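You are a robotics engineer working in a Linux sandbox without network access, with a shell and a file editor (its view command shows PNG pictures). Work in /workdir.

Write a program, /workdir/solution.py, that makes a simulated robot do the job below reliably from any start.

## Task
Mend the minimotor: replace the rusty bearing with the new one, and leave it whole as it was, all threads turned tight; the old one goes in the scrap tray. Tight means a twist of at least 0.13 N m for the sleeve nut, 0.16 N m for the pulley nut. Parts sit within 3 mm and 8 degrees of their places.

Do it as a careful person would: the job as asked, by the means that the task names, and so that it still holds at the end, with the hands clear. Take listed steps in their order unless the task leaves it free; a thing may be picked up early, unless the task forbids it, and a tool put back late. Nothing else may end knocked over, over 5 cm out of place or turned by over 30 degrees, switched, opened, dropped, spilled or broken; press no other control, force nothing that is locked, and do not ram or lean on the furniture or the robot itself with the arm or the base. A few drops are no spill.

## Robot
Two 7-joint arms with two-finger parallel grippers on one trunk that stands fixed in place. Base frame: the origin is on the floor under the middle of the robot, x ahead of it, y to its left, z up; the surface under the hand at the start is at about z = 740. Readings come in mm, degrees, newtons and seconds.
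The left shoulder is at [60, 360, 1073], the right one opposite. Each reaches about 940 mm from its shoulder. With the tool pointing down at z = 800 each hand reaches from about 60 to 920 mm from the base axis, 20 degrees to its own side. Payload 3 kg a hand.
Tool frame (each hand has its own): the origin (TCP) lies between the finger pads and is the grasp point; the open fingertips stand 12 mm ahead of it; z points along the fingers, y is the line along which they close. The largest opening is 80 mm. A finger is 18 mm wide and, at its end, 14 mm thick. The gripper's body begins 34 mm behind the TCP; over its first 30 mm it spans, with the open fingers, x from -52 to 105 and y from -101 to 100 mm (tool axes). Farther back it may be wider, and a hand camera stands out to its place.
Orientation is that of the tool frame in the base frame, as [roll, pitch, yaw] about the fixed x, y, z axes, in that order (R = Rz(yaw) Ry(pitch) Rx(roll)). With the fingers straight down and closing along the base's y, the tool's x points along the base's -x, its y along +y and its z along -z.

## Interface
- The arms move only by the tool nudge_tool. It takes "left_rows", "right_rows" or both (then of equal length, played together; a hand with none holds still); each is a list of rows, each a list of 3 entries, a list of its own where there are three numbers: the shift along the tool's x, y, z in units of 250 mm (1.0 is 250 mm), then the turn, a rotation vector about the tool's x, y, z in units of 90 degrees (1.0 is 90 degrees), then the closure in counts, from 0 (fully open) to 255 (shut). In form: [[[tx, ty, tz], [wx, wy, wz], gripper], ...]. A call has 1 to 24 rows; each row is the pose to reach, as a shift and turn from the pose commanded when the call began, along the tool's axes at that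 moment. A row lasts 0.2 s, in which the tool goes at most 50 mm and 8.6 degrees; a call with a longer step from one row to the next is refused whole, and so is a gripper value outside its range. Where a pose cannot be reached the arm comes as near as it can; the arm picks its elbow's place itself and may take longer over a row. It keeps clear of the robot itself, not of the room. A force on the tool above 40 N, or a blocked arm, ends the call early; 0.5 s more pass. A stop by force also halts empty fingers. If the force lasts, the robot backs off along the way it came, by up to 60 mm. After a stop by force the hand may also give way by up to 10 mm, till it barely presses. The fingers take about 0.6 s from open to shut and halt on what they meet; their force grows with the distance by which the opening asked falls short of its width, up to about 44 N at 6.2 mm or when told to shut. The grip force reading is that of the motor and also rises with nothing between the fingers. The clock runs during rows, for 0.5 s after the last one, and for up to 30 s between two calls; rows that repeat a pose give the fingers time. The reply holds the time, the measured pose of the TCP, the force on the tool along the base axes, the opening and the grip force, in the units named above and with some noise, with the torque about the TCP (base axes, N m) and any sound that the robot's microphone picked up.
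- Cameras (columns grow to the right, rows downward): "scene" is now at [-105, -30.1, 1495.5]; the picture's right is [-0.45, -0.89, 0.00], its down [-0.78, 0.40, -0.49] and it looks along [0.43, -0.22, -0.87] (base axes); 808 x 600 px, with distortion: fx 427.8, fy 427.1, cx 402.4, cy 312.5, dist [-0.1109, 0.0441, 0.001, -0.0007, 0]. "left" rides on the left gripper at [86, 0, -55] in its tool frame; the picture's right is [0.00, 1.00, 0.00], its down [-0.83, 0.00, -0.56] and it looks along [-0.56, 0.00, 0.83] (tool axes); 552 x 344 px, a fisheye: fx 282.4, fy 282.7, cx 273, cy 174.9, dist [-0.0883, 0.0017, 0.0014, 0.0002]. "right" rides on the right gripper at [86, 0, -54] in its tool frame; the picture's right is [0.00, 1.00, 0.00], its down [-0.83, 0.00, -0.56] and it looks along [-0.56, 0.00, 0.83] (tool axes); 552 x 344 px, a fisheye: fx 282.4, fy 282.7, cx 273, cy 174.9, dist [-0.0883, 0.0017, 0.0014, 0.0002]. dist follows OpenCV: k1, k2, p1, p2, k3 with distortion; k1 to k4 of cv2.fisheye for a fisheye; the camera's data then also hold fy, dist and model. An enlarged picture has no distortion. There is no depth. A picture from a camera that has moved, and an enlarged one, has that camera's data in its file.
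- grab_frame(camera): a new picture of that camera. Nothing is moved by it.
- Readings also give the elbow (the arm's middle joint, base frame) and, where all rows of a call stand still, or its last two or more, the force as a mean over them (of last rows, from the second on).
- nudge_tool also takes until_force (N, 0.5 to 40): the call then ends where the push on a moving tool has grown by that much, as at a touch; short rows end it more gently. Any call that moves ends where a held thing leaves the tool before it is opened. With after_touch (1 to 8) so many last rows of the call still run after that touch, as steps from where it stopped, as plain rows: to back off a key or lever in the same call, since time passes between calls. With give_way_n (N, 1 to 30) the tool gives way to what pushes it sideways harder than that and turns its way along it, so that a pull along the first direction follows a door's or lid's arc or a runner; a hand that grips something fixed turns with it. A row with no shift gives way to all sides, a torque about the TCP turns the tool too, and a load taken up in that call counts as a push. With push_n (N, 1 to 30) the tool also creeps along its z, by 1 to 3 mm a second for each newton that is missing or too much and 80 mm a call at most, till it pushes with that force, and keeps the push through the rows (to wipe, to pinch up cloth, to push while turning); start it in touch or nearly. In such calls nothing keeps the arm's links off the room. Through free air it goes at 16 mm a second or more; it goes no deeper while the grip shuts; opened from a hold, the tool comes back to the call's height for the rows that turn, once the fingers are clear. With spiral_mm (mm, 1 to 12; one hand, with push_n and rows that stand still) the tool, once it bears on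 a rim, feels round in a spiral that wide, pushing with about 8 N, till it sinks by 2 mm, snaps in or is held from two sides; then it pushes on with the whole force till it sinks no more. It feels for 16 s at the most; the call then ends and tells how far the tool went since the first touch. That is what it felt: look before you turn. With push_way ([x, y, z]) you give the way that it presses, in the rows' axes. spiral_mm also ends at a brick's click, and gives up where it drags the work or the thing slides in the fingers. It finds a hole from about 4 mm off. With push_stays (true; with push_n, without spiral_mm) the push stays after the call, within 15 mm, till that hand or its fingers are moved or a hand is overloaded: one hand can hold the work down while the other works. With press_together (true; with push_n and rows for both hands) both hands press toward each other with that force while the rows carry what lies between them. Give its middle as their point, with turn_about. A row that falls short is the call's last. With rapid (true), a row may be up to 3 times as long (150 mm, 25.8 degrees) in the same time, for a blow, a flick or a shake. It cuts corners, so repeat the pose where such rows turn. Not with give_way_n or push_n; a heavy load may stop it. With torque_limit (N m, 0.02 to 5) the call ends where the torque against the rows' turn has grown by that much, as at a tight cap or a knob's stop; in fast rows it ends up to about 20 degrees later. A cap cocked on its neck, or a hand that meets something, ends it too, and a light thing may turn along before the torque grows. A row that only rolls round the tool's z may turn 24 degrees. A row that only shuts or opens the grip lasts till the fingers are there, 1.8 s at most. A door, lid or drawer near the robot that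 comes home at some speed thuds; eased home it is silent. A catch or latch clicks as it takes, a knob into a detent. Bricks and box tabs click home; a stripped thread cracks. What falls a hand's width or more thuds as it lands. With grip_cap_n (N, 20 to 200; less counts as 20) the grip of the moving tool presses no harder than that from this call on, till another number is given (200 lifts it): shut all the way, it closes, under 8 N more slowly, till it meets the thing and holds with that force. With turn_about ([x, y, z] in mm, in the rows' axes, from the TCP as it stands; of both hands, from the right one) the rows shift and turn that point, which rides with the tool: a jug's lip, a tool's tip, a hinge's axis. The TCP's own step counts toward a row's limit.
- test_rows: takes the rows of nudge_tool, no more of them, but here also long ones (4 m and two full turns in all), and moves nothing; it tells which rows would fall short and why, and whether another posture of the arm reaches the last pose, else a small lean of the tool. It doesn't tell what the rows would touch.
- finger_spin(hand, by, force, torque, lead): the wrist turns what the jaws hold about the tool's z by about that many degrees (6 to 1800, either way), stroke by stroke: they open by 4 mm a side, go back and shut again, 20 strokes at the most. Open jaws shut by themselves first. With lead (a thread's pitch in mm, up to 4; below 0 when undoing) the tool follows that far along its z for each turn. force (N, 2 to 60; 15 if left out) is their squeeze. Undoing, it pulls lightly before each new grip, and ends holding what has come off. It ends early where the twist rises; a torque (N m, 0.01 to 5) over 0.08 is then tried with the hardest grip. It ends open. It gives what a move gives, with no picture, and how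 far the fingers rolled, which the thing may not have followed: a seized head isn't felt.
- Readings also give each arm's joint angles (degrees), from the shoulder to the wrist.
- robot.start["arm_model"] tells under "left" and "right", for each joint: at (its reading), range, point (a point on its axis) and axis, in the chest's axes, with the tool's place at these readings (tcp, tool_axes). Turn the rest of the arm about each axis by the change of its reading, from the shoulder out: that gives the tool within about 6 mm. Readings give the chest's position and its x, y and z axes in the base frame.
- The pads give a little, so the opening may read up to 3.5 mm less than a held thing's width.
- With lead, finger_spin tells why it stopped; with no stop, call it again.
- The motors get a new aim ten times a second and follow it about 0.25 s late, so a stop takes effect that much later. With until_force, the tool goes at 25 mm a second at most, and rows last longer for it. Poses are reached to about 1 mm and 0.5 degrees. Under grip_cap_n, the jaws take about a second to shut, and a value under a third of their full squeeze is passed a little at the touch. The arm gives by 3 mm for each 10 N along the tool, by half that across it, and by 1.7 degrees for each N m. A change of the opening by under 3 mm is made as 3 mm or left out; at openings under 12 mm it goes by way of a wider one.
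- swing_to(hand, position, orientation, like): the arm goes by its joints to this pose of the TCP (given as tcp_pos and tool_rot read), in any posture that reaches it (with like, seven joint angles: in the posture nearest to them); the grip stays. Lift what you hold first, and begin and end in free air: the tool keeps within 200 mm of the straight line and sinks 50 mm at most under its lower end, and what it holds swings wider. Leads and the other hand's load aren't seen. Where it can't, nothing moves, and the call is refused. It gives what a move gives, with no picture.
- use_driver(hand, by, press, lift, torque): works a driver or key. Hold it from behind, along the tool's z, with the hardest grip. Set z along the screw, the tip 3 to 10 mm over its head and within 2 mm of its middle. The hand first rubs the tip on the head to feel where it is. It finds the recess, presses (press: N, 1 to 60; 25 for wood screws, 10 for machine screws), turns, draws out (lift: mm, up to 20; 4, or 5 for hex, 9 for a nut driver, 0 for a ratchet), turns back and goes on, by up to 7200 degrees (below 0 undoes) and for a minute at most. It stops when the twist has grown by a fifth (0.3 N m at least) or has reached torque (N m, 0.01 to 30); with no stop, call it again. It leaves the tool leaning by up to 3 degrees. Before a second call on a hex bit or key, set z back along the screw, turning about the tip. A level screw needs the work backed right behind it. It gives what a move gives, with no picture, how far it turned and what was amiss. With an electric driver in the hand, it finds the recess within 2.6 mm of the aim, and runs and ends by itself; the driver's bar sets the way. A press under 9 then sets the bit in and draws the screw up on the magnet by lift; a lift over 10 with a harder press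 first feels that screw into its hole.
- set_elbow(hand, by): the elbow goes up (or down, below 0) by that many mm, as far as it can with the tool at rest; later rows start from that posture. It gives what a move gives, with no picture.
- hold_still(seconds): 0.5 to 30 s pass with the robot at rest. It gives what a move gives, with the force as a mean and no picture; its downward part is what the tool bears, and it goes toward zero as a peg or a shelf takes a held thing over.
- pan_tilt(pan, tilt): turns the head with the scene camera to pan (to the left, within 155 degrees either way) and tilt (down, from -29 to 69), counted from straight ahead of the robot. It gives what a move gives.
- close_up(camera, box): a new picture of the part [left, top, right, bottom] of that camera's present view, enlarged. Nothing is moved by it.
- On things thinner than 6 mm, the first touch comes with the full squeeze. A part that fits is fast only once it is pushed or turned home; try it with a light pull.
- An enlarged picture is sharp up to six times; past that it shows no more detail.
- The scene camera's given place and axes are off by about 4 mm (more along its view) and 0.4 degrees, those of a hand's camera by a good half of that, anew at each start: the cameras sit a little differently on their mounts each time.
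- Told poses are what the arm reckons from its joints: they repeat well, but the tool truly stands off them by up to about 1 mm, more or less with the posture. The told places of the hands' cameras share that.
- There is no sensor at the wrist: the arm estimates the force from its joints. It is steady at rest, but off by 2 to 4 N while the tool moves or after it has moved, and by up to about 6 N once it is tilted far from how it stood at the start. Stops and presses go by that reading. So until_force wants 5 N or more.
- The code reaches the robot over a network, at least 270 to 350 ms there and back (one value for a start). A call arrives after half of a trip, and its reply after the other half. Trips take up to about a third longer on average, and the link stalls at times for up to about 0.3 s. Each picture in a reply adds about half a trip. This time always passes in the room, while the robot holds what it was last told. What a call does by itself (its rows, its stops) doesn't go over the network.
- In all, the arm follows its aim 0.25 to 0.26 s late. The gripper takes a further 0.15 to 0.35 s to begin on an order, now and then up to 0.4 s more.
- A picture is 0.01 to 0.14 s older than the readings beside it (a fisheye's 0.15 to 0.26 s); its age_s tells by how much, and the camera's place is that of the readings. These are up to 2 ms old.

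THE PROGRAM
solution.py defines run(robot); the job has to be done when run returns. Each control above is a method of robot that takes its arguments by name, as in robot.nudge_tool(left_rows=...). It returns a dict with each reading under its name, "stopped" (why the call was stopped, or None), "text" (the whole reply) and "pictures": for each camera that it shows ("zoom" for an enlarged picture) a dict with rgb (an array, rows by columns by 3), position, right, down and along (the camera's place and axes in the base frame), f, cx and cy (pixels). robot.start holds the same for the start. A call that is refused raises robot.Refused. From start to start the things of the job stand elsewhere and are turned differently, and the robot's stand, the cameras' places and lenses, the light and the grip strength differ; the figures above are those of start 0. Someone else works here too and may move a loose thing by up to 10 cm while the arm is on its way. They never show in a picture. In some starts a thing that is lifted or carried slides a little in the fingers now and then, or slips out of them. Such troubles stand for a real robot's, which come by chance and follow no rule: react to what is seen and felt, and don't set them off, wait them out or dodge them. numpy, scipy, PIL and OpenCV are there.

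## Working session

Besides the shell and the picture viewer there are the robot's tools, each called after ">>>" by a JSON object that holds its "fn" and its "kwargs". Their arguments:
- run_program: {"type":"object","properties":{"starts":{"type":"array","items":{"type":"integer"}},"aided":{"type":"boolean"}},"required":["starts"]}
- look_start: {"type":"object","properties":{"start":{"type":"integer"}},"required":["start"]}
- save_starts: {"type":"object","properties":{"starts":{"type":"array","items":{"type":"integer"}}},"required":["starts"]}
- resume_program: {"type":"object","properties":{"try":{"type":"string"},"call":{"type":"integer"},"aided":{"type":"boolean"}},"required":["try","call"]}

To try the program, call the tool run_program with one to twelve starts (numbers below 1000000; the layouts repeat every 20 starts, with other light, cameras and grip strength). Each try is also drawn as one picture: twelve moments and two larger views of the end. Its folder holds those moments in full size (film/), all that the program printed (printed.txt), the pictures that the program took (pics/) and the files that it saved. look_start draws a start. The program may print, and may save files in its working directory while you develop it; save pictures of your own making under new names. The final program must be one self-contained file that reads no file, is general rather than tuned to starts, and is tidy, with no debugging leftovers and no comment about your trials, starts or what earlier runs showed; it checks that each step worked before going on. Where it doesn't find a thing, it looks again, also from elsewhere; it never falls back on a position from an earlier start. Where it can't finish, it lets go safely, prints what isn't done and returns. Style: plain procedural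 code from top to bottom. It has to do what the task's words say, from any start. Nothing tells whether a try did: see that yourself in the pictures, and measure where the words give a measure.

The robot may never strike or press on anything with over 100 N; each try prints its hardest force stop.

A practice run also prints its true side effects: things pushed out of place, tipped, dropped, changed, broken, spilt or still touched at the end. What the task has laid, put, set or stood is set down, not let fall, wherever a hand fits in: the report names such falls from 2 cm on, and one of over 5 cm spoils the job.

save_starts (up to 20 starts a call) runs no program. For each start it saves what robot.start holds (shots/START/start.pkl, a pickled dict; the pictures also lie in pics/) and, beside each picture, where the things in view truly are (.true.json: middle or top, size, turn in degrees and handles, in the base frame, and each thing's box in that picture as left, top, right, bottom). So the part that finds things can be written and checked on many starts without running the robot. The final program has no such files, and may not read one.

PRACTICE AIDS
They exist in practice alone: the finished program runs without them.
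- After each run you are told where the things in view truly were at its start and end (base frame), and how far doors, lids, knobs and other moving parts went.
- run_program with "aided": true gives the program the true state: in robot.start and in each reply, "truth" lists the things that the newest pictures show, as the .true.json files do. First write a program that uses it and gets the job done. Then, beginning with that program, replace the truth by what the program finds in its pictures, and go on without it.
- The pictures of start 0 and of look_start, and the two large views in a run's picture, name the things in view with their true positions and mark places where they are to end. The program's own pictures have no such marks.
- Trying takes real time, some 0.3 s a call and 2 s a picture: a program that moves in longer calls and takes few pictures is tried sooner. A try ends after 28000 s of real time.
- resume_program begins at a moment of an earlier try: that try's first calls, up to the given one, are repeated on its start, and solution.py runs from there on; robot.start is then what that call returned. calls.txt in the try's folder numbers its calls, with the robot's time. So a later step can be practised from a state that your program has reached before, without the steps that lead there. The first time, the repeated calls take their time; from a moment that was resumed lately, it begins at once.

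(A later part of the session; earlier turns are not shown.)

```bash
cd /workdir; sed -n 1,480p dev/main.py
```

```text
"""Mend the minimotor: strip it, swap the rusty bearing for the new one and build it up again.

The left hand takes the motor apart and parks the parts on the board; the right hand changes the
bearing. A part that gets away is looked for, stood up again if need be, and taken anew.

Lengths are in mm, angles in degrees. A hand's pose is [x, y, z, yaw, lean]. A thing's pose is
[x, y, z] of the middle of its foot, its turn about its own axis, its tilt, and that tilt's heading.
"""
import cv2
import numpy as np
from scipy.optimize import least_squares
from scipy.spatial.transform import Rotation

# ---------------------------------------------------------------- the kit's dimensions

BOARD_THICKNESS = 17
BOARD_TOP = 740.0 + BOARD_THICKNESS
BOARD_SIZE = (270, 660)
BOARD_TO_MOTOR = 10               # the motor's axis lies so far beyond the board's middle
TRAY_SIZE = (100, 120)
TRAY_RIM, TRAY_FLOOR = 22, 4      # heights from here on count from the board's top
BODY_TOP, SHAFT_TOP, STUD_TOP, STUD_RADIUS = 106, 179, 128, 45
PEGS = [(-92, 130, 2.2, 12), (-92, 182, 2.2, 12), (-98, 240, 3.6, 9), (60, 280, 5.6, 9)]   # x, y, radius, height
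TRAVEL = BOARD_TOP + 230          # at this height the fingers clear the motor
NEAREST = 230                     # the hands look no nearer to the trunk than this
LEAN = 42                         # keeps the palm off the shaft when gripping low on it
PLAY = 10.5                       # the open jaws are so much wider than what they take
YAW_STEPS = range(-270, 271, 15)

# Profiles as (radius, height), round the section from the bore's foot.
NUT = [(4.3, 0), (7, 0), (7, 3.5), (13.8, 3.5), (13.8, 14.5), (4.6, 14.5), (4.3, 14.2)]
PULLEY = [(6.6, 0), (28.1, 0), (28.1, 1.4), (20, 7), (28.1, 12.6), (28.1, 14.1), (14, 14.1), (14, 23.1),
          (13.5, 23.8), (6.6, 23.8)]
COLLAR = [(6.6, 0), (12.1, 0), (12.1, 11.6), (11.8, 12), (7.5, 12), (6.6, 11.1)]
SLEEVE = [(2.8, 0), (5.9, 0), (5.9, 19.9), (9.8, 19.9), (9.8, 32), (3.15, 32), (2.8, 31.6)]
SHIELD = [(9.2, 27), (21, 27), (21, 0), (25, 0), (25, 6), (55.4, 6), (55.4, 12.2), (54.6, 14), (25.1, 14),
          (25.1, 30.4), (24.1, 32), (9.2, 32)]
BEARING = [(8.75, 1), (9.7, 0), (20, 0), (20, 12), (16.6, 12), (12.2, 12), (9.7, 12), (8.7, 11.4)]
VENTS = [(39.05 * np.cos(a), 39.05 * np.sin(a), 4.3)
         for a in np.radians([-54, -27, 0, 27, 54, 126, 153, 180, 207, 234])]
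STUD_HOLES = [(0, STUD_RADIUS, 3.3), (0, -STUD_RADIUS, 3.3)]


def make_parts():
    """The parts in the order in which they come off.

    home: the foot's place on the motor; mouth: the foot's height where it first meets a close fit;
    park: its place on the board; key: if it has a right turn, the angle after which that repeats.
    In the usual grip the TCP is `hold` over the foot, the hand stands at `yaw` and `lean`, and the
    jaws read `width`; waist is the height and width for other grips. A nut rises by `thread` on its
    thread, needs `turn` degrees to run down it, and gets `stroke` degrees from one twist of the wrist.
    """
    sleeve = dict(shape=SLEEVE, mouth=STUD_TOP, hold=35.5, yaw=-30, width=18.7, waist=(27, 18.7),
                  pitch=0.8, thread=5, turn=2200, stroke=120, tight=0.13)
    bearing = dict(shape=BEARING, home=(0, 0, 108), mouth=130, hold=17, yaw=-60, lean=LEAN, width=39,
                   waist=(8, 39), two_faced=True, hand="right")
    parts = {
        "pulley nut": dict(shape=NUT, home=(0, 0, 167), mouth=SHAFT_TOP, park=(100, 250), hold=15, yaw=30,
                           width=26.7, waist=(10, 26.7), pitch=1.25, thread=8, turn=2160, stroke=240, tight=0.16),
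        "pulley": dict(shape=PULLEY, home=(0, 0, 142), mouth=167, park=(-35, 280), hold=28, yaw=0,
                       width=27.5, waist=(7, 55), key=360),
        "collar": dict(shape=COLLAR, home=(0, 0, 130), mouth=167, park=(25, 240), hold=17.5, yaw=-90,
                       width=23, waist=(8, 23), two_faced=True),
        "left sleeve nut": dict(sleeve, home=(0, STUD_RADIUS, 112), park=(-30, 205)),
        "right sleeve nut": dict(sleeve, home=(0, -STUD_RADIUS, 112), park=(-35, 145)),
        "end shield": dict(shape=SHIELD, holes=VENTS + STUD_HOLES, home=(0, 0, 98), mouth=152, park=(55, 150),
                           hold=31.5, yaw=60, lean=LEAN, width=49.6, waist=(31.5, 49.6), key=180),
        "rusty bearing": dict(bearing),
        "new bearing": dict(bearing, blue=True),
    }
    return {name: {"name": name, "hand": "left", "lean": 0, "thread": 0, "at": None, "missed": [], **part}
            for name, part in parts.items()}


class Trouble(Exception):
    """A step didn't work."""


class OutOfReach(Trouble):
    """The arm fell short of a pose."""


class Lost(Trouble):
    """A part isn't in the fingers, or not where it should be."""


# ---------------------------------------------------------------- geometry

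def about(axis, angle):
    return cv2.Rodrigues(np.radians(np.multiply(axis, angle, dtype=float)))[0]


def turned(angle):
    return about([0, 0, 1], angle)


def bearing_of(vector):
    return np.degrees(np.arctan2(vector[1], vector[0]))


def tool_axes(pose):
    """Fingers down; at yaw 0 the camera is on the robot's side, and a lean brings it on top."""
    return turned(pose[3]) @ about([0, 1, 0], pose[4]) @ np.diag([-1.0, 1.0, -1.0])


def thing_axes(pose):
    return turned(pose[5]) @ about([0, 1, 0], pose[4]) @ turned(pose[3] - pose[5])


def thing_pose(foot, axes):
    x, y, z = axes[:, 2]
    tilt, heading = bearing_of([z, np.hypot(x, y)]), bearing_of([x, y])
    return np.r_[foot, bearing_of(axes[:, 0] @ thing_axes([0, 0, 0, 0, tilt, heading])), tilt, heading]


def upright(x, y, z, turn=0.0):
    return np.array([x, y, z, turn, 0, 0], float)


def nudged(pose, by):
    """A thing's pose shifted along the base's axes and turned about its own."""
    return thing_pose(pose[:3] + by[:3], thing_axes(pose) @ about(by[3:], 1))


def wrapped(angle, period=360):
    return (angle + period / 2) % period - period / 2


def shifted(pose, by):
    return np.r_[pose[:3] + by, pose[3:]]


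def raised(pose, by):
    return shifted(pose, [0, 0, by])


def at_height(pose, z):
    return raised(pose, z - pose[2])


def apart(pose, other):
    return np.linalg.norm(pose[:2] - other[:2])


def spot(frame, x, y, z=0.0):
    """The pose of a place given in the axes of the motor, the board or the tray."""
    return shifted(frame, turned(frame[3]) @ [x, y, z])


def seen_from(frame, points):
    return (points - frame[:3]) @ thing_axes(frame)


def grid(reach, step, first=(1, 0, 0), second=(0, 1, 0)):
    line = np.arange(-reach, reach + step / 2, step)
    return line[:, None, None] * np.array(first) + line[None, :, None] * np.array(second)


def height_of(part):
    return max(z for _, z in part["shape"])


def radius_of(part):
    return max(r for r, _ in part["shape"])


def size_of(part):
    """The radius of the ball round a part."""
    return np.hypot(radius_of(part), height_of(part) / 2)


def on_axis(pose, height):
    return pose[:3] + height * thing_axes(pose)[:, 2]


def middle_of(part, pose):
    return on_axis(pose, height_of(part) / 2)


def centred(part, middle, axes):
    return thing_pose(middle - axes[:, 2] * height_of(part) / 2, axes)


def lowest(part, pose):
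    tilt = np.radians(pose[4])
    return pose[2] + min(z * np.cos(tilt) - r * np.sin(tilt) for r, z in part["shape"])


# ---------------------------------------------------------------- moving a hand

def make_hand(robot, name, side):
    hand = dict(name=name, side=side, opening=80, holds=None, lens=np.zeros(6),
                shoulder=np.array(robot.start["arm_model"][name]["point"][0]))
    take_readings(hand, robot.start)
    hand["aim"] = hand["tcp"], hand["axes"]
    camera = as_picture(robot.start["pictures"][name])
    hand["mount"] = dict(camera, position=(camera["position"] - hand["tcp"]) @ hand["axes"],
                         axes=hand["axes"].T @ camera["axes"])
    return hand


def take_readings(hand, reply):
    name = hand["name"]
    hand.update(tcp=np.array(reply[name + "_tcp_pos"], float), width=reply[name + "_width"],
                axes=Rotation.from_euler("xyz", reply[name + "_tool_rot"], degrees=True).as_matrix(),
                squeeze=reply[name + "_grip_force"], wrist=reply[name + "_joint angles"][6])


def azimuth(hand, place):
    return bearing_of(place[:2] - hand["shoulder"][:2])


def pose_of(hand):
    """The commanded pose; the wrist's angle tells which way round the yaw is wound."""
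    tcp, axes = hand["aim"]
    wound = azimuth(hand, tcp) + hand["side"] * hand["wrist"]
    return np.r_[tcp, wound + wrapped(bearing_of(axes[:, 1]) - 90 - wound), bearing_of([-axes[2, 2], axes[2, 0]])]


def in_units(hand, rows):
    """Rows of (shift, turn, opening) in mm and degrees as the robot takes them."""
    return {hand["name"] + "_rows": [
        [[float(s) / 250 for s in shift], [float(t) / 90 for t in turn], int(round(255 * (1 - opening / 80)))]
        for shift, turn, opening in rows]}


def play(robot, hand, rows, **options):
    """Run rows and keep track of the commanded pose, from which the next rows will count."""
    reply = robot.nudge_tool(**in_units(hand, rows), **options)
    take_readings(hand, reply)
    shift, turn, hand["opening"] = rows[-1]
    tcp, axes = hand["aim"]
    tcp, axes = tcp + axes @ shift, axes @ about(turn, 1)
    off = np.r_[hand["tcp"] - tcp, Rotation.from_matrix(hand["axes"] @ axes.T).as_rotvec(degrees=True)]
    if "spiral_mm" not in options:
        off = np.where(np.abs(off) > 1, off, 0.5 * off)
    hand["aim"] = tcp + off[:3], about(off[3:], 1) @ axes
    if hand["holds"] and not grips(hand):
        part, hand["holds"] = hand["holds"], None
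        raise Lost(f"the {part['name']} slipped out")
    return reply


def grips(hand):
    return hand["squeeze"] > 10 and abs(hand["width"] - hand["gauge"]) < 2.5


def still(hand, count):
    return [(np.zeros(3), np.zeros(3), hand["opening"])] * count


def line_to(start, goal, step, turn_step=8):
    count = max(np.linalg.norm(goal[:3] - start[:3]) / step, np.linalg.norm(goal[3:] - start[3:]) / turn_step)
    return list(np.linspace(start, goal, int(count) + 2)[1:])


def rows_for(hand, poses):
    tcp, axes = hand["aim"]
    return [((pose[:3] - tcp) @ axes, Rotation.from_matrix(axes.T @ tool_axes(pose)).as_rotvec(degrees=True),
             hand["opening"]) for pose in poses]


def slide(robot, hand, goal, step, **options):
    """Go straight towards a pose; tells whether that ended early, as at a touch."""
    poses = line_to(pose_of(hand), goal, step)
    for done in range(0, len(poses), 20):
        part_way = (poses + [goal])[done:done + 20]
        if done and np.linalg.norm(hand["tcp"] - poses[done - 1][:3]) > 5:
            break
        if play(robot, hand, rows_for(hand, part_way), **options)["stopped"]:
            return True
    return False


def move(robot, hand, goal, step=35):
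    """Go straight to a pose through free air."""
    for _ in range(3):
        if slide(robot, hand, goal, step):
            raise Trouble(f"the {hand['name']} hand was stopped on its way")
        if np.linalg.norm(hand["tcp"] - goal[:3]) < 3:
            return
    raise OutOfReach(f"the {hand['name']} hand doesn't reach {np.round(goal[:3])}")


def route(hand, goal):
    """Up, across and down; what is held upright goes no higher than it must to clear the shaft."""
    start, level = pose_of(hand), TRAVEL
    if apart(goal, start) < 10 and np.abs(goal[3:] - start[3:]).max() < 10:
        return [goal]
    if hand["holds"] and held_as_usual(hand):
        level = BOARD_TOP + SHAFT_TOP + 8 + max(16, start[2] - held_pose(hand)[2])
    rise = [at_height(start, level)] if start[2] < level - 2 else []
    return rise + ([at_height(goal, level), goal] if goal[2] < level else [goal])


def travel(robot, hand, goal):
    for pose in route(hand, goal):
        move(robot, hand, pose, 20 if hand["holds"] else 35)


def wrist_allows(hand, pose):
    return abs((pose[3] - azimuth(hand, pose)) * hand["side"] + 45) < 157


def reaches(robot, hand, goal):
    poses = [pose_of(hand)]
    for corner in route(hand, goal):
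        poses += list(np.linspace(poses[-1], corner, 9)[1:])
    return "fall short" not in robot.test_rows(**in_units(hand, rows_for(hand, poses[1:])))["text"]


def set_jaws(robot, hand, opening):
    if opening != hand["opening"]:
        play(robot, hand, [(np.zeros(3), np.zeros(3), opening)])


def open_jaws(robot, hand):
    hand["holds"] = None
    set_jaws(robot, hand, hand["gauge"] + PLAY)


def stand_by(robot, job, hand):
    """Wait beyond the board's end, out of the other hand's way and short of the wall."""
    travel(robot, hand, np.array([430, job["board"][1] + 480 * hand["side"], TRAVEL + 130, 0, 0]))


def note_grip(hand, pose):
    hand["grip"] = (pose[:3] - hand["tcp"]) @ hand["axes"], hand["axes"].T @ thing_axes(pose)


def held_pose(hand, pose=None):
    """The held part's pose: now, or with the hand at another pose."""
    tcp, tool = (hand["tcp"], hand["axes"]) if pose is None else (pose[:3], tool_axes(pose))
    foot, axes = hand["grip"]
    return thing_pose(tcp + tool @ foot, tool @ axes)


def pose_for(hand, place):
    """The hand's pose that stands the held part upright at a place, turned as the place is if it has a key."""
    part, (foot, axes) = hand["holds"], hand["grip"]
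    pose = np.array([0, 0, 0, place[3] + part["yaw"], bearing_of([-axes[2, 2], axes[0, 2]])])
    if "key" in part:
        pose[3] += wrapped(place[3] - held_pose(hand, pose)[3], part["key"])
    return shifted(pose, place[:3] - tool_axes(pose) @ foot)


def held_as_usual(hand):
    part = hand["holds"]
    x, y, z, yaw, lean = pose_for(hand, upright(0, 0, 0)) - [0, 0, part["hold"], part["yaw"], part["lean"]]
    return hand["gauge"] == part["width"] and np.hypot(x, y) < 4 and -3 < z < 8 and abs(yaw) < 25 and abs(lean) < 4.5


# ---------------------------------------------------------------- keeping the hand clear

def filled(x0, x1, y0, y1, z0, z1):
    return np.mgrid[x0:x1:5j, y0:y1:11j, z0:z1:5j].reshape(3, -1).T


HAND_BODY = np.concatenate([filled(-20, 20, -101, 101, -60, -34), filled(-32, 32, -101, 101, -150, -60),
                            filled(-52, -30, -25, 25, -84, -44), filled(30, 85, -5, 5, -100, -68),
                            filled(-55, 55, -55, 55, -260, -105)])
CAMERA_BODY = filled(-13, 13, -13, 13, -25, 0)
FINGER = np.concatenate([filled(-9, 9, 0, 15, -8, 12), filled(-9, 9, 0, 26, -34, -8)])


def hand_points(hand, pose, width):
    """Points that fill the hand, with its jaws open for that width."""
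    finger = FINGER + [0, (width + PLAY) / 2, 0]
    camera = CAMERA_BODY @ hand["mount"]["axes"].T + hand["mount"]["position"]
    return np.concatenate([HAND_BODY, camera, finger, finger * [1, -1, 1]]) @ tool_axes(pose).T + pose[:3]


def solids_of(part):
    """A solid is (pose, half length, half width, corner radius, height)."""
    return [] if part["at"] is None else [(part["at"], 0, 0, r, z) for r, z in part["shape"] if r > 9 and z > 0]


def obstacles(job, part, body_top=BODY_TOP):
    """The motor with its box and blocks, the pegs, the tray's walls and the other parts, as solids."""
    board, tray = job["board"], job["tray"]
    solids = [(board, 0, 0, radius, height) for radius, height in ((56, body_top), (6.3, 167), (4, SHAFT_TOP))]
    solids += [(spot(board, 65, 0), 15, 23, 0, 92)]
    solids += [(spot(board + [0, 0, 0, turn, 0, 0], 64.5, 0), 9, 14, 0, 30) for turn in (45, 135, 225, 315)]
    solids += [(spot(board, x, y), 0, 0, radius, height) for x, y, radius, height in PEGS]
    x, y = np.divide(TRAY_SIZE, 2) - 1.5
    for s in (1, -1):
        solids += [(spot(board, 0, s * STUD_RADIUS), 0, 0, 3, STUD_TOP),
                   (spot(tray, s * x, 0), 0, y, 1.5, TRAY_RIM), (spot(tray, 0, s * y), x, 0, 1.5, TRAY_RIM)]
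    others = [other for other in job["parts"].values() if other["name"] != part["name"]]
    return solids + [solid for other in others for solid in solids_of(other)]


def gap_to(solids, points):
    """About the least distance from the points to the solids; 0 or less for a point inside."""
    gaps = [np.inf]
    for pose, length, width, radius, height in solids:
        x, y, z = np.abs(seen_from(pose, points) - [0, 0, height / 2]).T
        gaps.append(np.maximum(np.hypot((x - length).clip(0), (y - width).clip(0)) - radius, z - height / 2).min())
    return min(gaps)


def ground(job, points):
    """The height of the table, the board or the tray's floor under these points."""
    on_board = np.abs(seen_from(job["board"], points)[..., :2] + [BOARD_TO_MOTOR, 0]) < np.divide(BOARD_SIZE, 2)
    in_tray = np.abs(seen_from(job["tray"], points)[..., :2]) < np.divide(TRAY_SIZE, 2)
    return BOARD_TOP + np.where(in_tray.all(-1), TRAY_FLOOR, np.where(on_board.all(-1), 0, -BOARD_THICKNESS))


def clearance(job, part, pose, width):
    """The open hand's room, from the leaflet behind the board too; the ground and its own part may be nearer."""
    points = hand_points(job[part["hand"]], pose, width)
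    x, y, z = seen_from(job["board"], points).T
    return min(np.max([155 + z / 2 - x, y - 175, z - 255], 0).min(), gap_to(obstacles(job, part), points),
               3 * (points[:, 2] - ground(job, points)).min(), 3 * gap_to(solids_of(part), points))


def best_choice(robot, job, part, choices, suits=lambda pose: True):
    """Of (cost, pose, width) choices the cheapest that has room, is in reach and suits; a tight one costs more.

    Returns its pose and width, or None for both.
    """
    hand, best, least = job[part["hand"]], (None, None), np.inf
    for cost, pose, width in sorted(choices, key=lambda choice: choice[0]):
        if cost >= least:
            break
        gap = clearance(job, part, pose, width) if wrist_allows(hand, pose) else 0
        cost += 4 * max(0, 5.5 - gap)
        if gap > 1.5 and cost < least and reaches(robot, hand, pose) and suits(pose):
            best, least = (pose, width), cost
    return best


# ---------------------------------------------------------------- pictures

def as_picture(data, lens=np.zeros(6)):
    axes = np.stack([data["right"], data["down"], data["along"]], 1)
    return corrected(dict(data, position=np.array(data["position"]), axes=axes), lens)


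def corrected(picture, lens):
    """The picture with its camera shifted and turned along its own axes."""
    return dict(picture, position=picture["position"] + picture["axes"] @ lens[:3],
                axes=picture["axes"] @ about(lens[3:], 1))


def project(picture, points):
    x, y, z = np.moveaxis((points - picture["position"]) @ picture["axes"], -1, 0)
    k = picture.get("dist")
    if picture.get("model") == "fisheye":
        radius = np.hypot(x, y) + 1e-9
        angle = np.arctan2(radius, z)
        scale = angle * np.polyval([k[3], k[2], k[1], k[0], 1], angle ** 2) / radius
    else:
        z = np.maximum(z, 1e-3)
        scale = 1 / z if k is None else np.polyval([k[4], k[1], k[0], 1], (x * x + y * y) / z ** 2) / z
    return np.stack([picture["f"] * x * scale + picture["cx"],
                     picture.get("fy", picture["f"]) * y * scale + picture["cy"]], -1)


def sample(image, pixels):
    pixels = pixels.clip(-9, 9999).astype(np.float32)
    return cv2.remap(image, pixels[..., 0], pixels[..., 1], cv2.INTER_LINEAR)


def look(robot, hand, point, radius):
    """An enlarged picture of a ball round a point, from the hand's camera."""
    mount = hand["mount"]
    camera = corrected(dict(mount, position=hand["tcp"] + hand["axes"] @ mount["position"],
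                            axes=hand["axes"] @ mount["axes"]), hand["lens"])
    size = np.array(mount["rgb"].shape[1::-1])
    half = int(np.clip(camera["f"] * radius / np.linalg.norm(point[:3] - camera["position"]), 50, size[1] / 2))
    u, v = (int(c) for c in np.clip(project(camera, point[:3]), half, size - half))
    reply = robot.close_up(camera=hand["name"], box=[u - half, v - half, u + half, v + half])
    return as_picture(reply["pictures"]["zoom"], hand["lens"])


def look_wide(robot, hand):
    return as_picture(robot.grab_frame(camera=hand["name"])["pictures"][hand["name"]], hand["lens"])
```

```bash
cd /workdir; sed -n 480,930p dev/main.py
```

```text
def paint(picture, low, high, least):
    """1 where the hue lies between low and high, -1 where it is another, 0 where all is grey."""
    hue, saturation, value = cv2.split(cv2.cvtColor(cv2.blur(picture["rgb"], (3, 3)), cv2.COLOR_RGB2HSV))
    same = ((2.0 * hue - low) % 360 < high - low) & (saturation > least)
    return (np.where(same, 1, -1) * ((saturation > 30) & (value > 35))).astype(np.float32)


def find_oblong(picture, painted, size, middle, reach, turns):
    """The pose of a level oblong of one colour, and how well it fits (1 at best)."""
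    step = max(size) / 80
    places = middle[:3] + grid(reach, step)
    plan = sample(painted, project(picture, places))
    cells, best = grid(0.75 * max(size), step), (None, 0)
    for turn in turns:
        out = (np.abs(cells @ turned(turn))[..., :2] - np.divide(size, 2)).max(-1) / step
        kernel = (np.clip(-out, -1, 1) * (np.abs(out) < 8)).astype(np.float32)
        score = cv2.filter2D(plan, -1, kernel / np.abs(kernel).sum(), borderType=cv2.BORDER_CONSTANT)
        if score.max() > best[1]:
            best = upright(*places.reshape(-1, 3)[score.argmax()], turn), score.max()
    return best


# ---------------------------------------------------------------- fitting edge models to pictures

def rim(radius, z, x=0.0, y=0.0):
    """A level circle as edges, each a point and a direction."""
    angle = np.linspace(0, 2 * np.pi, int(np.clip(5 * radius, 16, 64)), endpoint=False)
    c, s, zero = np.cos(angle), np.sin(angle), 0 * angle
    return np.stack([np.stack([x + radius * c, y + radius * s, zero + z], 1), np.stack([-s, c, zero], 1)], 1)


def vent_rims(z):
    return np.concatenate([rim(r, z, x, y) for x, y, r in VENTS])


def placed(edges, pose):
    return edges @ thing_axes(pose).T + np.stack([pose[:3], np.zeros(3)])


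def outline(picture, part, pose):
    """The edges of a turned part that the camera sees, in the part's own axes."""
    shape = np.array(part["shape"], float)
    eye = seen_from(pose, picture["position"])
    edges = [rim(r, z) for r, z in shape if r > 0] + [rim(r, 14, x, y) for x, y, r in part.get("holes", [])]
    distance, heading = np.hypot(*eye[:2]), np.arctan2(eye[1], eye[0])
    for (r, low), (next_r, high) in zip(shape, shape[1:]):
        if r == next_r and high > low + 2 and distance > r:
            for a in heading + np.arccos(r / distance) * np.array([-1, 1]):
                edges.append([[[r * np.cos(a), r * np.sin(a), z], [0, 0, 1]] for z in np.arange(low + 0.5, high)])
    edges = np.concatenate(edges)
    solid = np.zeros((400, 640), np.uint8)
    cv2.fillPoly(solid, [np.round(10 * shape + [0, 10]).astype(np.int32)], 1)
    rays = eye - edges[:, 0]
    rays /= np.linalg.norm(rays, axis=1, keepdims=True)
    sight = edges[:, None, 0] + rays[:, None] * np.arange(0.3, 70, 0.5)[:, None]
    cells = 10 * np.stack([np.hypot(sight[..., 0], sight[..., 1]), sight[..., 2] + 1], -1)
    return edges[~sample(cv2.erode(solid, np.ones((3, 3))), cells).any(1)]


def plain(part):
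    return dict(part, holes=[])


def contrast(picture, pixels, normals, blur):
    """The squared contrast across and along edges that would lie at these pixels."""
    layers = picture.setdefault("layers", {})
    if blur not in layers:
        image = cv2.GaussianBlur(np.log(picture["rgb"].astype(np.float32) + 25), (0, 0), blur)
        gx, gy = (cv2.Sobel(image, cv2.CV_32F, *way, scale=blur / 8) for way in ((1, 0), (0, 1)))
        layers[blur] = np.dstack([(gx * gx).mean(2), (gx * gy).mean(2), (gy * gy).mean(2)])
    xx, xy, yy = np.moveaxis(sample(layers[blur], pixels), -1, 0)
    across = xx * normals[..., 0] ** 2 + 2 * xy * normals[..., 0] * normals[..., 1] + yy * normals[..., 1] ** 2
    return across, xx + yy - across


def edge_likeness(picture, pixels, normals, blur):
    """From 0 to 1, how clearly the picture has edges at these pixels with these normals."""
    across, along = contrast(picture, pixels, normals, blur)
    strength = np.sqrt(across + along + 1e-12)
    return (across - 3 * along).clip(0) / strength / (strength + 0.04)


def pixels_and_normals(picture, points, directions):
    pixels = project(picture, points)
    along = project(picture, points + 0.05 * directions) - pixels
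    return pixels, along[..., ::-1] * [1, -1] / (np.linalg.norm(along, axis=-1, keepdims=True) + 1e-12)


def edge_scores(picture, edges, shifts):
    """How well the edges lie on the picture's at each shift."""
    return np.concatenate([
        edge_likeness(picture, *pixels_and_normals(picture, edges[:, 0] + chunk[:, None], edges[:, 1]), 2).mean(1)
        for chunk in np.array_split(shifts, len(shifts) // 2000 + 1)])


def nearest_edges(picture, edges, reach):
    """For each edge, the picture's edge within so many pixels, its normal and a weight."""
    pixels, normals = pixels_and_normals(picture, edges[:, 0], edges[:, 1])
    steps = np.arange(-reach, reach + 0.01, 0.5)
    across, along = contrast(picture, pixels[:, None] + steps[:, None] * normals[:, None], normals[:, None], 1.2)
    strength = np.sqrt((across - 3 * along).clip(0))
    peaks = (strength[:, 1:-1] >= strength[:, :-2]) & (strength[:, 1:-1] > strength[:, 2:])
    k = (peaks * strength[:, 1:-1] * np.exp(-(steps[1:-1] / reach) ** 2)).argmax(1)
    i = np.arange(len(k))
    before, top, after = strength[i, k], strength[i, k + 1], strength[i, k + 2]
    found = peaks[i, k] & (top > 0.008)
    offsets = steps[k + 1] + found * 0.25 * (before - after) / np.minimum(before - 2 * top + after, -1e-9)
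    return pixels + offsets[:, None] * normals, normals, found * top / (top + 0.03)


def adjust(views, values, spread):
    """Robust fit of values that lie within about a spread of 0; views(values) gives (picture, edges) pairs.

    Returns the values and the share of the edges that were met.
    """
    firmness = np.array(spread, float) ** -2
    for reach in (6, 4, 3):
        pixels, normals, weights = map(np.concatenate, zip(*[nearest_edges(p, e, reach) for p, e in views(values)]))
        misses = [((np.concatenate([project(p, e[:, 0]) for p, e in views(values + probe)]) - pixels) * normals).sum(1)
                  for probe in 0.01 * np.eye(len(values) + 1, len(values), -1)]
        miss, slopes = misses[0], (np.array(misses[1:]) - misses[0]).T / 0.01
        change = np.zeros(len(values))
        for scale in (reach / 2, reach / 4, 0.7, 0.5, 0.5):
            trust = weights / (1 + ((miss + slopes @ change) / scale) ** 2) / 4
            change = -np.linalg.solve(slopes.T @ (slopes * trust[:, None]) + np.diag(firmness),
                                      slopes.T @ (trust * miss) + firmness * values)
        values = values + change
    return values, np.mean((np.abs(miss + slopes @ change) < 0.8) & (weights > 0))


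def refine(views, guess, spread):
    """The pose near a guess at which the (picture, edges) pairs agree best, and the share of edges met."""
    by, met = adjust(lambda by: [(p, placed(e, nudged(guess, by))) for p, e in views], np.zeros(6), spread)
    return nudged(guess, by), met


def best_places(picture, edges, guesses, shifts):
    """The three shifted guesses, a little apart, at which the edges lie best on the picture's."""
    shifts, few = shifts.reshape(-1, 3), edges[::len(edges) // 150 + 1]
    scores = np.array([edge_scores(picture, placed(few, guess), shifts) for guess in guesses])
    places = []
    while len(places) < 3 and scores.max() > 0:
        i, k = np.unravel_index(scores.argmax(), scores.shape)
        places.append(shifted(guesses[i], shifts[k]))
        scores[:, np.linalg.norm(shifts - shifts[k], axis=1) < 1.2] = 0
    return places or guesses[:1]


def best_fit(fits):
    return max(fits, key=lambda fit: fit[1], default=(None, 0))


def match(picture, edges, guesses, shifts, spread):
    """Search round guessed poses and refine the best; returns the pose and the share of edges met."""
    return best_fit(refine([(picture, edges)], place, spread) for place in best_places(picture, edges, guesses, shifts))


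def spun(pose, turns):
    return [pose + [0, 0, 0, turn, 0, 0] for turn in turns]


def scan(picture, part, distance):
    """Try a part's outline, seen from every side, all over a picture.

    Returns, for each of the best few places, the poses that suit it best.
    """
    cell, pad = picture["f"] * size_of(part) / distance / 18, 22
    rows, columns = (int(size / cell) + 1 for size in picture["rgb"].shape[:2])
    pixels = cell * np.dstack(np.meshgrid(range(columns), range(rows)))
    maps = [edge_likeness(picture, pixels, turned(a)[:2, 0], max(1.2, cell / 2)) for a in range(0, 180, 15)]
    maps = [np.pad((m + cv2.dilate(m, np.ones((3, 3)))).astype(np.float32), pad) for m in maps]
    ahead = picture["position"] + distance * picture["axes"][:, 2]
    scores, sides = [], []
    for tilt in range(0, 91 if "two_faced" in part else 181, 15):
        pose = centred(part, ahead, picture["axes"] @ about([0, 1, 0], 180 - tilt))
        edges = placed(outline(picture, plain(part), pose), pose)
        points, normals = pixels_and_normals(picture, *edges[::len(edges) // 120 + 1].transpose(1, 0, 2))
        for spin in range(0, 360, 15 if tilt % 180 else 360):
            cells = np.round((points - project(picture, ahead)) @ turned(spin)[:2, :2].T / cell + pad).astype(int)
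            ways = np.round((bearing_of(normals.T) + spin) / 15).astype(int) % 12
            scores.append(sum(maps[k][v:v + rows, u:u + columns] for (u, v), k in zip(cells, ways)) / len(ways))
            sides.append(picture["axes"] @ turned(spin) @ about([0, 1, 0], 180 - tilt))
    scores, places = np.array(scores), []
    tops = scores.max(0)
    for _ in range(4):
        v, u = np.unravel_index(tops.argmax(), tops.shape)
        cv2.circle(tops, (int(u), int(v)), 14, 0, -1)
        near = np.s_[max(0, v - 5):v + 6, max(0, u - 5):u + 6]
        local, poses = scores[:, near[0], near[1]].reshape(len(sides), -1), []
        for _ in range(5):
            i, k = np.unravel_index(local.argmax(), local.shape)
            x, y = (pixels[near].reshape(-1, 2)[k] - [picture["cx"], picture["cy"]]) / picture["f"]
            ray = picture["axes"] @ [x, y, 1]
            swing = about(np.cross(picture["axes"][:, 2], ray / np.linalg.norm(ray)), np.degrees(1))
            poses.append(centred(part, picture["position"] + distance * ray, swing @ sides[i]))
            local = local * (np.array(sides)[:, :, 2] @ sides[i][:, 2] < 0.8)[:, None]
        places.append(poses)
    return places


def agreement(picture, edges):
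    """The share of edges met in the direction in which it is least, so that a straight line counts for nothing."""
    pixels, normals, weights = nearest_edges(picture, edges, 3)
    met = normals[(np.linalg.norm(pixels - project(picture, edges[:, 0]), axis=1) < 0.8) & (weights > 0)]
    return np.linalg.eigvals(np.linalg.solve(normals.T @ normals + np.eye(2), met.T @ met)).real.min()


def fit_freely(pictures, part, pose, sway=8):
    """A part's pose, free in place and tilt, as these pictures show it, and how well they agree with it."""
    for model in (plain(part), plain(part), part, part):
        if model.get("holes"):
            pose = with_turn(pictures[0], part, pose)
        views = [(picture, outline(picture, model, pose)) for picture in pictures]
        pose, _ = refine(views, pose, (5, 5, 5, sway, sway, 3 if model.get("holes") else 0.01))
    return pose, np.mean([agreement(picture, placed(edges, pose)) for picture, edges in views])


def mark_turn(picture, pose):
    """The pulley's turn as its white mark shows it, or None; at no turn the mark faces the robot."""
    angles = np.arange(-180, 180, 0.5)
    a, r = np.radians(angles), np.arange(17, 26)[:, None]
    ring = np.stack([-r * np.cos(a), -r * np.sin(a), 14 + 0 * r * a], -1)
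    points = ring @ thing_axes(pose * [1, 1, 1, 0, 1, 1]).T + pose[:3]
    light = sample(picture["rgb"], project(picture, points)).mean(2).min(0)
    near = [np.roll(light, k) for k in range(-20, 21)]
    stands_out = np.mean(near[14:27], 0) - np.maximum(near[0], near[-1])
    if stands_out.max() < 25:
        return None
    off = wrapped(angles - angles[stands_out.argmax()])
    return angles[stands_out.argmax()] + off[(np.abs(off) < 10) & (stands_out > stands_out.max() / 2)].mean()


def with_turn(picture, part, pose):
    """The pose turned as the shield's holes or the pulley's mark show."""
    if "holes" in part:
        return match(picture, outline(picture, part, pose), spun(pose, range(-90, 90, 2)), grid(1, 0.5), KEYED)[0]
    turn = mark_turn(picture, pose) if "key" in part else None
    return pose if turn is None else np.r_[pose[:3], turn, pose[4:]]


def is_blue(picture, pose):
    """Whether the new bearing's blue seal shows round a pose."""
    ring = placed(rim(14.4, 12), pose)[None, :, 0]
    return np.mean(sample(paint(picture, 195, 255, 80), project(picture, ring)) > 0.5) > 0.4


# ---------------------------------------------------------------- finding things

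LEVEL = (5, 5, 0.3, 0.01, 0.01, 0.01)     # how far a pose may stray: a round thing at a known height
KEYED = (5, 5, 0.3, 0.01, 0.01, 5)        # the same with a turn that shows
SEEN, SEEN_NEAR = 0.28, 0.35               # with a smaller share of its edges met, a thing isn't there
LIKELY, SURE = 0.2, 0.3                   # the same for the agreement with a thing that may lie anyhow


def survey(robot):
    """The board and the tray, roughly, from the head's camera."""
    for pan, tilt in ((5, 50), (-20, 50), (30, 50), (5, 62), (5, 35)):
        robot.pan_tilt(pan=pan, tilt=tilt)
        picture = as_picture(robot.grab_frame(camera="scene")["pictures"]["scene"])
        board, fit = find_oblong(picture, paint(picture, 24, 64, 40), BOARD_SIZE,
                                 upright(500, 0, BOARD_TOP), 800, range(-44, 45, 2))
        if fit > 0.4:
            tray = find_tray(picture, board, 500)
            if tray is not None:
                return spot(board, BOARD_TO_MOTOR, 0), tray
    raise Trouble("the board with the motor and the tray isn't in sight")


def find_tray(picture, near, reach):
    tray, fit = find_oblong(picture, paint(picture, -16, 14, 110), TRAY_SIZE,
                            at_height(near, BOARD_TOP + 0.7 * TRAY_RIM), reach, range(-90, 90, 5))
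    return at_height(tray, BOARD_TOP) if fit > 0.35 else None


def calibrate(robot, hand, rough):
    """Look at the whole motor from all sides: that gives its pose and how the camera sits."""
    edges = np.concatenate([vent_rims(112), rim(13.8, 181.5), rim(9.8, 144, 0, STUD_RADIUS),
                            rim(9.8, 144, 0, -STUD_RADIUS)])
    pictures, seen = [], []
    for aside, height, wrist in ((0, 290, 20), (0, 230, 85), (0, 230, 20), (0, 230, -45), (0, 230, -110),
                                 (0, 230, -175), (70, 240, -100), (-70, 240, -60), (0, 290, -60)):
        yaw = azimuth(hand, rough) + hand["side"] * wrist
        travel(robot, hand, np.r_[rough[:3] + turned(yaw) @ [0, aside, height], yaw, 0])
        picture = look(robot, hand, raised(rough, 140), 80 if seen else 110)
        shifts = np.array([grid(8 if seen else 30, 0.7) + [0, 0, z] for z in (-3, 0, 3)])
        pose, met = match(picture, edges, spun(rough, (0,) if seen else (-3, 0, 3)), shifts, (5, 5, 5, 0.01, 0.01, 5))
        if met > SEEN:
            pictures.append(picture)
            seen.append(project(picture, placed(edges, pose)[::8, 0]))
            rough = upright(*pose[:2], BOARD_TOP, pose[3]) if len(seen) == 1 else rough
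    if len(seen) < 5:
        raise Trouble(f"the {hand['name']} camera doesn't make out the motor")

    def views(values):
        return [(corrected(p, values[:6]), placed(edges, rough + np.r_[values[6:], 0, 0])) for p in pictures]

    def misses(values):
        off = [(project(p, e[::8, 0]) - pixels).ravel() / 3 for (p, e), pixels in zip(views(values), seen)]
        return np.concatenate(off + [values / spread])

    spread = np.array([3, 3, 3, 0.3, 0.3, 0.3, 50, 50, 0.3, 10])
    values, met = adjust(views, least_squares(misses, np.zeros(10)).x, spread)
    if met < SEEN:
        raise Trouble(f"the {hand['name']} camera's views of the motor don't agree")
    hand["lens"], hand["motor"] = values[:6], rough + np.r_[values[6:], 0, 0]


def sight_motor(robot, hand, shield_on):
    """Measure the motor's pose anew, for it has a little play between its blocks."""
    if shield_on:
        edges = vent_rims(112)
    else:
        studs = [rim(r, z, 0, s * STUD_RADIUS) for s in (1, -1) for r, z in ((1.5, STUD_TOP), (2.5, STUD_TOP - 1))]
        edges = np.concatenate(studs + [rim(r, 120) for r in (12.2, 16.6, 20)])
    picture = look(robot, hand, raised(hand["motor"], 115), 65)
    pose, met = match(picture, edges, spun(hand["motor"], range(-6, 7)), grid(3, 0.3), (5, 5, 0.05, 0.01, 0.01, 5))
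    if met > SEEN:
        hand["motor"] = upright(*pose[:4])
    return met > SEEN


def sight_stud(robot, hand, place):
    """A place over a stud, set right by how the stud stands."""
    stud, foot = dict(shape=[(0, 0), (2.5, 0), (2.5, 15), (1.5, 16), (0, 16)]), hand["motor"][2] + STUD_TOP - 16
    guess = at_height(place, foot)
    picture = look(robot, hand, raised(guess, 8), 20)
    pose, met = match(picture, outline(picture, stud, guess), [guess], grid(1.5, 0.3), LEVEL)
    return np.r_[pose[:2], place[2:]] if met > SEEN else place


def sight(robot, hand, part, guess):
    """The pose of a part that stands near a guessed pose; None if it isn't seen there."""
    picture = look(robot, hand, middle_of(part, guess), size_of(part) + 10)
    pose, _ = match(picture, outline(picture, plain(part), guess), [guess], grid(6, 0.4), LEVEL)
    pose = with_turn(picture, part, np.r_[pose[:2], guess[2:]])
    _, met = refine([(picture, outline(picture, part, pose))], pose, LEVEL)
    return pose if met > SEEN_NEAR and is_blue(picture, pose) == ("blue" in part) else None


def measure_grip(robot, hand):
    """See how the held part sits in the fingers, as it was taken or slid or tipped since; tells if it was seen."""
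    part = hand["holds"]
    spread = (5, 5, 5, 2, 2, 3 if "holes" in part else 0.01)
    for _ in range(2):
        guess = held_pose(hand)
        picture = look(robot, hand, middle_of(part, guess), size_of(part) + 14)
        edges = outline(picture, part, guess)
        pose, met = match(picture, edges, [guess], grid(2, 0.2, *picture["axes"].T[:2]), spread)
        if met < 0.5:
            x, y, z = hand["axes"].T
            tipped = [thing_pose(hand["tcp"] + about(y, a) @ (guess[:3] - hand["tcp"]), about(y, a) @ thing_axes(guess))
                      for a in range(-20, 21, 5)]
            shifts = np.array([grid(9, 0.6, x, z) + aside * y for aside in (-1, -0.5, 0, 0.5, 1)])
            pose, met = best_fit([(pose, met + 0.05), match(picture, edges, tipped, shifts, spread)])
        if met > SEEN_NEAR:
            note_grip(hand, pose if "holes" in part else with_turn(picture, part, pose))
            return True
        play(robot, hand, still(hand, 2))
    return False


def view_from_above(robot, job, part, point, slant, radius):
    """A picture of a point from straight above, or slanted towards the motor; None if it is out of reach."""
    hand, choices = job[part["hand"]], []
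    inwards = bearing_of(job["board"][:2] - point[:2]) if slant else pose_of(hand)[3]
    for yaw in YAW_STEPS:
        pose = np.array([0, 0, TRAVEL, yaw, 34 - slant])
        eye = pose[:3] + tool_axes(pose) @ hand["mount"]["position"]
        ray = tool_axes(pose) @ hand["mount"]["axes"][:, 2]
        pose[:2] = (point - eye + ray * (eye[2] - point[2]) / ray[2])[:2]
        if pose[0] > NEAREST:
            choices.append((abs(wrapped(yaw - inwards)) + abs(yaw - pose_of(hand)[3]) / 4, pose, 69))
    pose, _ = best_choice(robot, job, part, choices)
    if pose is None:
        return None
    try:
        travel(robot, hand, pose)
    except OutOfReach:
        return None
    set_jaws(robot, hand, 80)
    return look(robot, hand, point, radius)


def credit(job, part, pictures, pose, agreed):
    """The pictures' agreement with a pose: none if the part can't be there, and less for each doubt."""
    corners = np.array(part["shape"])
    points = np.concatenate([placed(rim(r, z), pose)[:, 0] for r, z in (corners + np.roll(corners, 1, 0)) / 2]
                            + [placed(rim(r, z), pose)[:, 0] for r, z in corners])
    height = lowest(part, pose) - ground(job, middle_of(part, pose))
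    blue = any(is_blue(picture, pose) for picture in pictures)
    if height < -4.5 or gap_to(obstacles(job, part, BODY_TOP - 20), points) < -3 or blue > ("blue" in part):
        return 0
    square = min(abs(pose[4] - tilt) for tilt in (0, 80, 90, 180)) < 5
    borne = (square and height < 4.5) or gap_to(obstacles(job, part), points) < 3
    doubts = [blue < ("blue" in part), not borne, 0.25 * (not square), 0.4 * (height < -2.2)]
    if part["shape"] is PULLEY:
        doubts.append(any(mark_turn(picture, pose) is not None for picture in pictures) != (pose[4] < 90))
    return agreed * 0.5 ** sum(doubts)


def settled(job, part, pose):
    """A pose that is nearly upright, and perhaps nearly on the ground, made exactly so."""
    if pose[4] > 5:
        return pose
    pose = centred(part, middle_of(part, pose), turned(pose[3]))
    floor = ground(job, pose[:3])
    return at_height(pose, floor) if pose[2] < floor + 4.5 else pose


def sightings(robot, job, part, point):
    """What may be the part in the patch round a point, each seen from two sides, as (pose, credit)."""
    first = view_from_above(robot, job, part, point, 0, 75 + size_of(part))
    if first is None:
        return
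    places = [[fit_freely([first], part, pose) for pose in poses]
              for poses in scan(first, part, np.linalg.norm(point - first["position"]))]
    for fits in sorted(places, key=lambda fits: -best_fit(fits)[1]):
        pose, agreed = best_fit(fits)
        middle = middle_of(part, pose)
        second = view_from_above(robot, job, part, middle, 28, size_of(part) + 25) if agreed > LIKELY else None
        if second is None:
            continue
        pictures, both, level = [first, second], [], centred(part, middle, np.eye(3))
        level, _ = match(first, outline(first, plain(part), level), [level], grid(4, 0.4), LEVEL)
        for guess, sway in [(level, 0.01)] + [(fit[0], 8) for fit in fits]:
            depths = np.arange(-0.12, 0.12, 0.001)[:, None] * (middle_of(part, guess) - first["position"])
            both += [fit_freely(pictures, part, place, sway)
                     for place in best_places(second, outline(second, plain(part), guess), [guess], depths)]
        pose, agreed = best_fit((fit[0], credit(job, part, pictures, *fit)) for fit in both)
        yield settled(job, part, with_turn(first, part, with_turn(second, part, pose))), agreed


def search(robot, job, part):
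    """Look for a part that may lie anyhow, patch by patch, first along the way that it was last carried."""
    hand, board = job[part["hand"]], job["board"]
    ends = [at_height(place, BOARD_TOP) for place in (hand["tcp"], part.get("taken at", hand["tcp"]))]
    patches = [spot(board, x, y)[:3] for x in (-190, -70, 70, 170) for y in range(-350, 351, 140)]
    patches += [spot(board, 0, 0, z)[:3] for z in (150, 120, 175)] + [ends[0]] * bool(apart(ends[0], board) > 70)
    part["at"], best = None, (None, LIKELY)
    for point in sorted(patches, key=lambda point: 1.3 * apart(point, ends[0]) + apart(point, ends[1])):
        for sighting in sightings(robot, job, part, point):
            best = best_fit([best, sighting])
            if best[1] > SURE:
                return best[0]
    if best[0] is None:
        raise Trouble(f"the {part['name']} isn't to be found")
    return best[0]


# ---------------------------------------------------------------- taking a part
```

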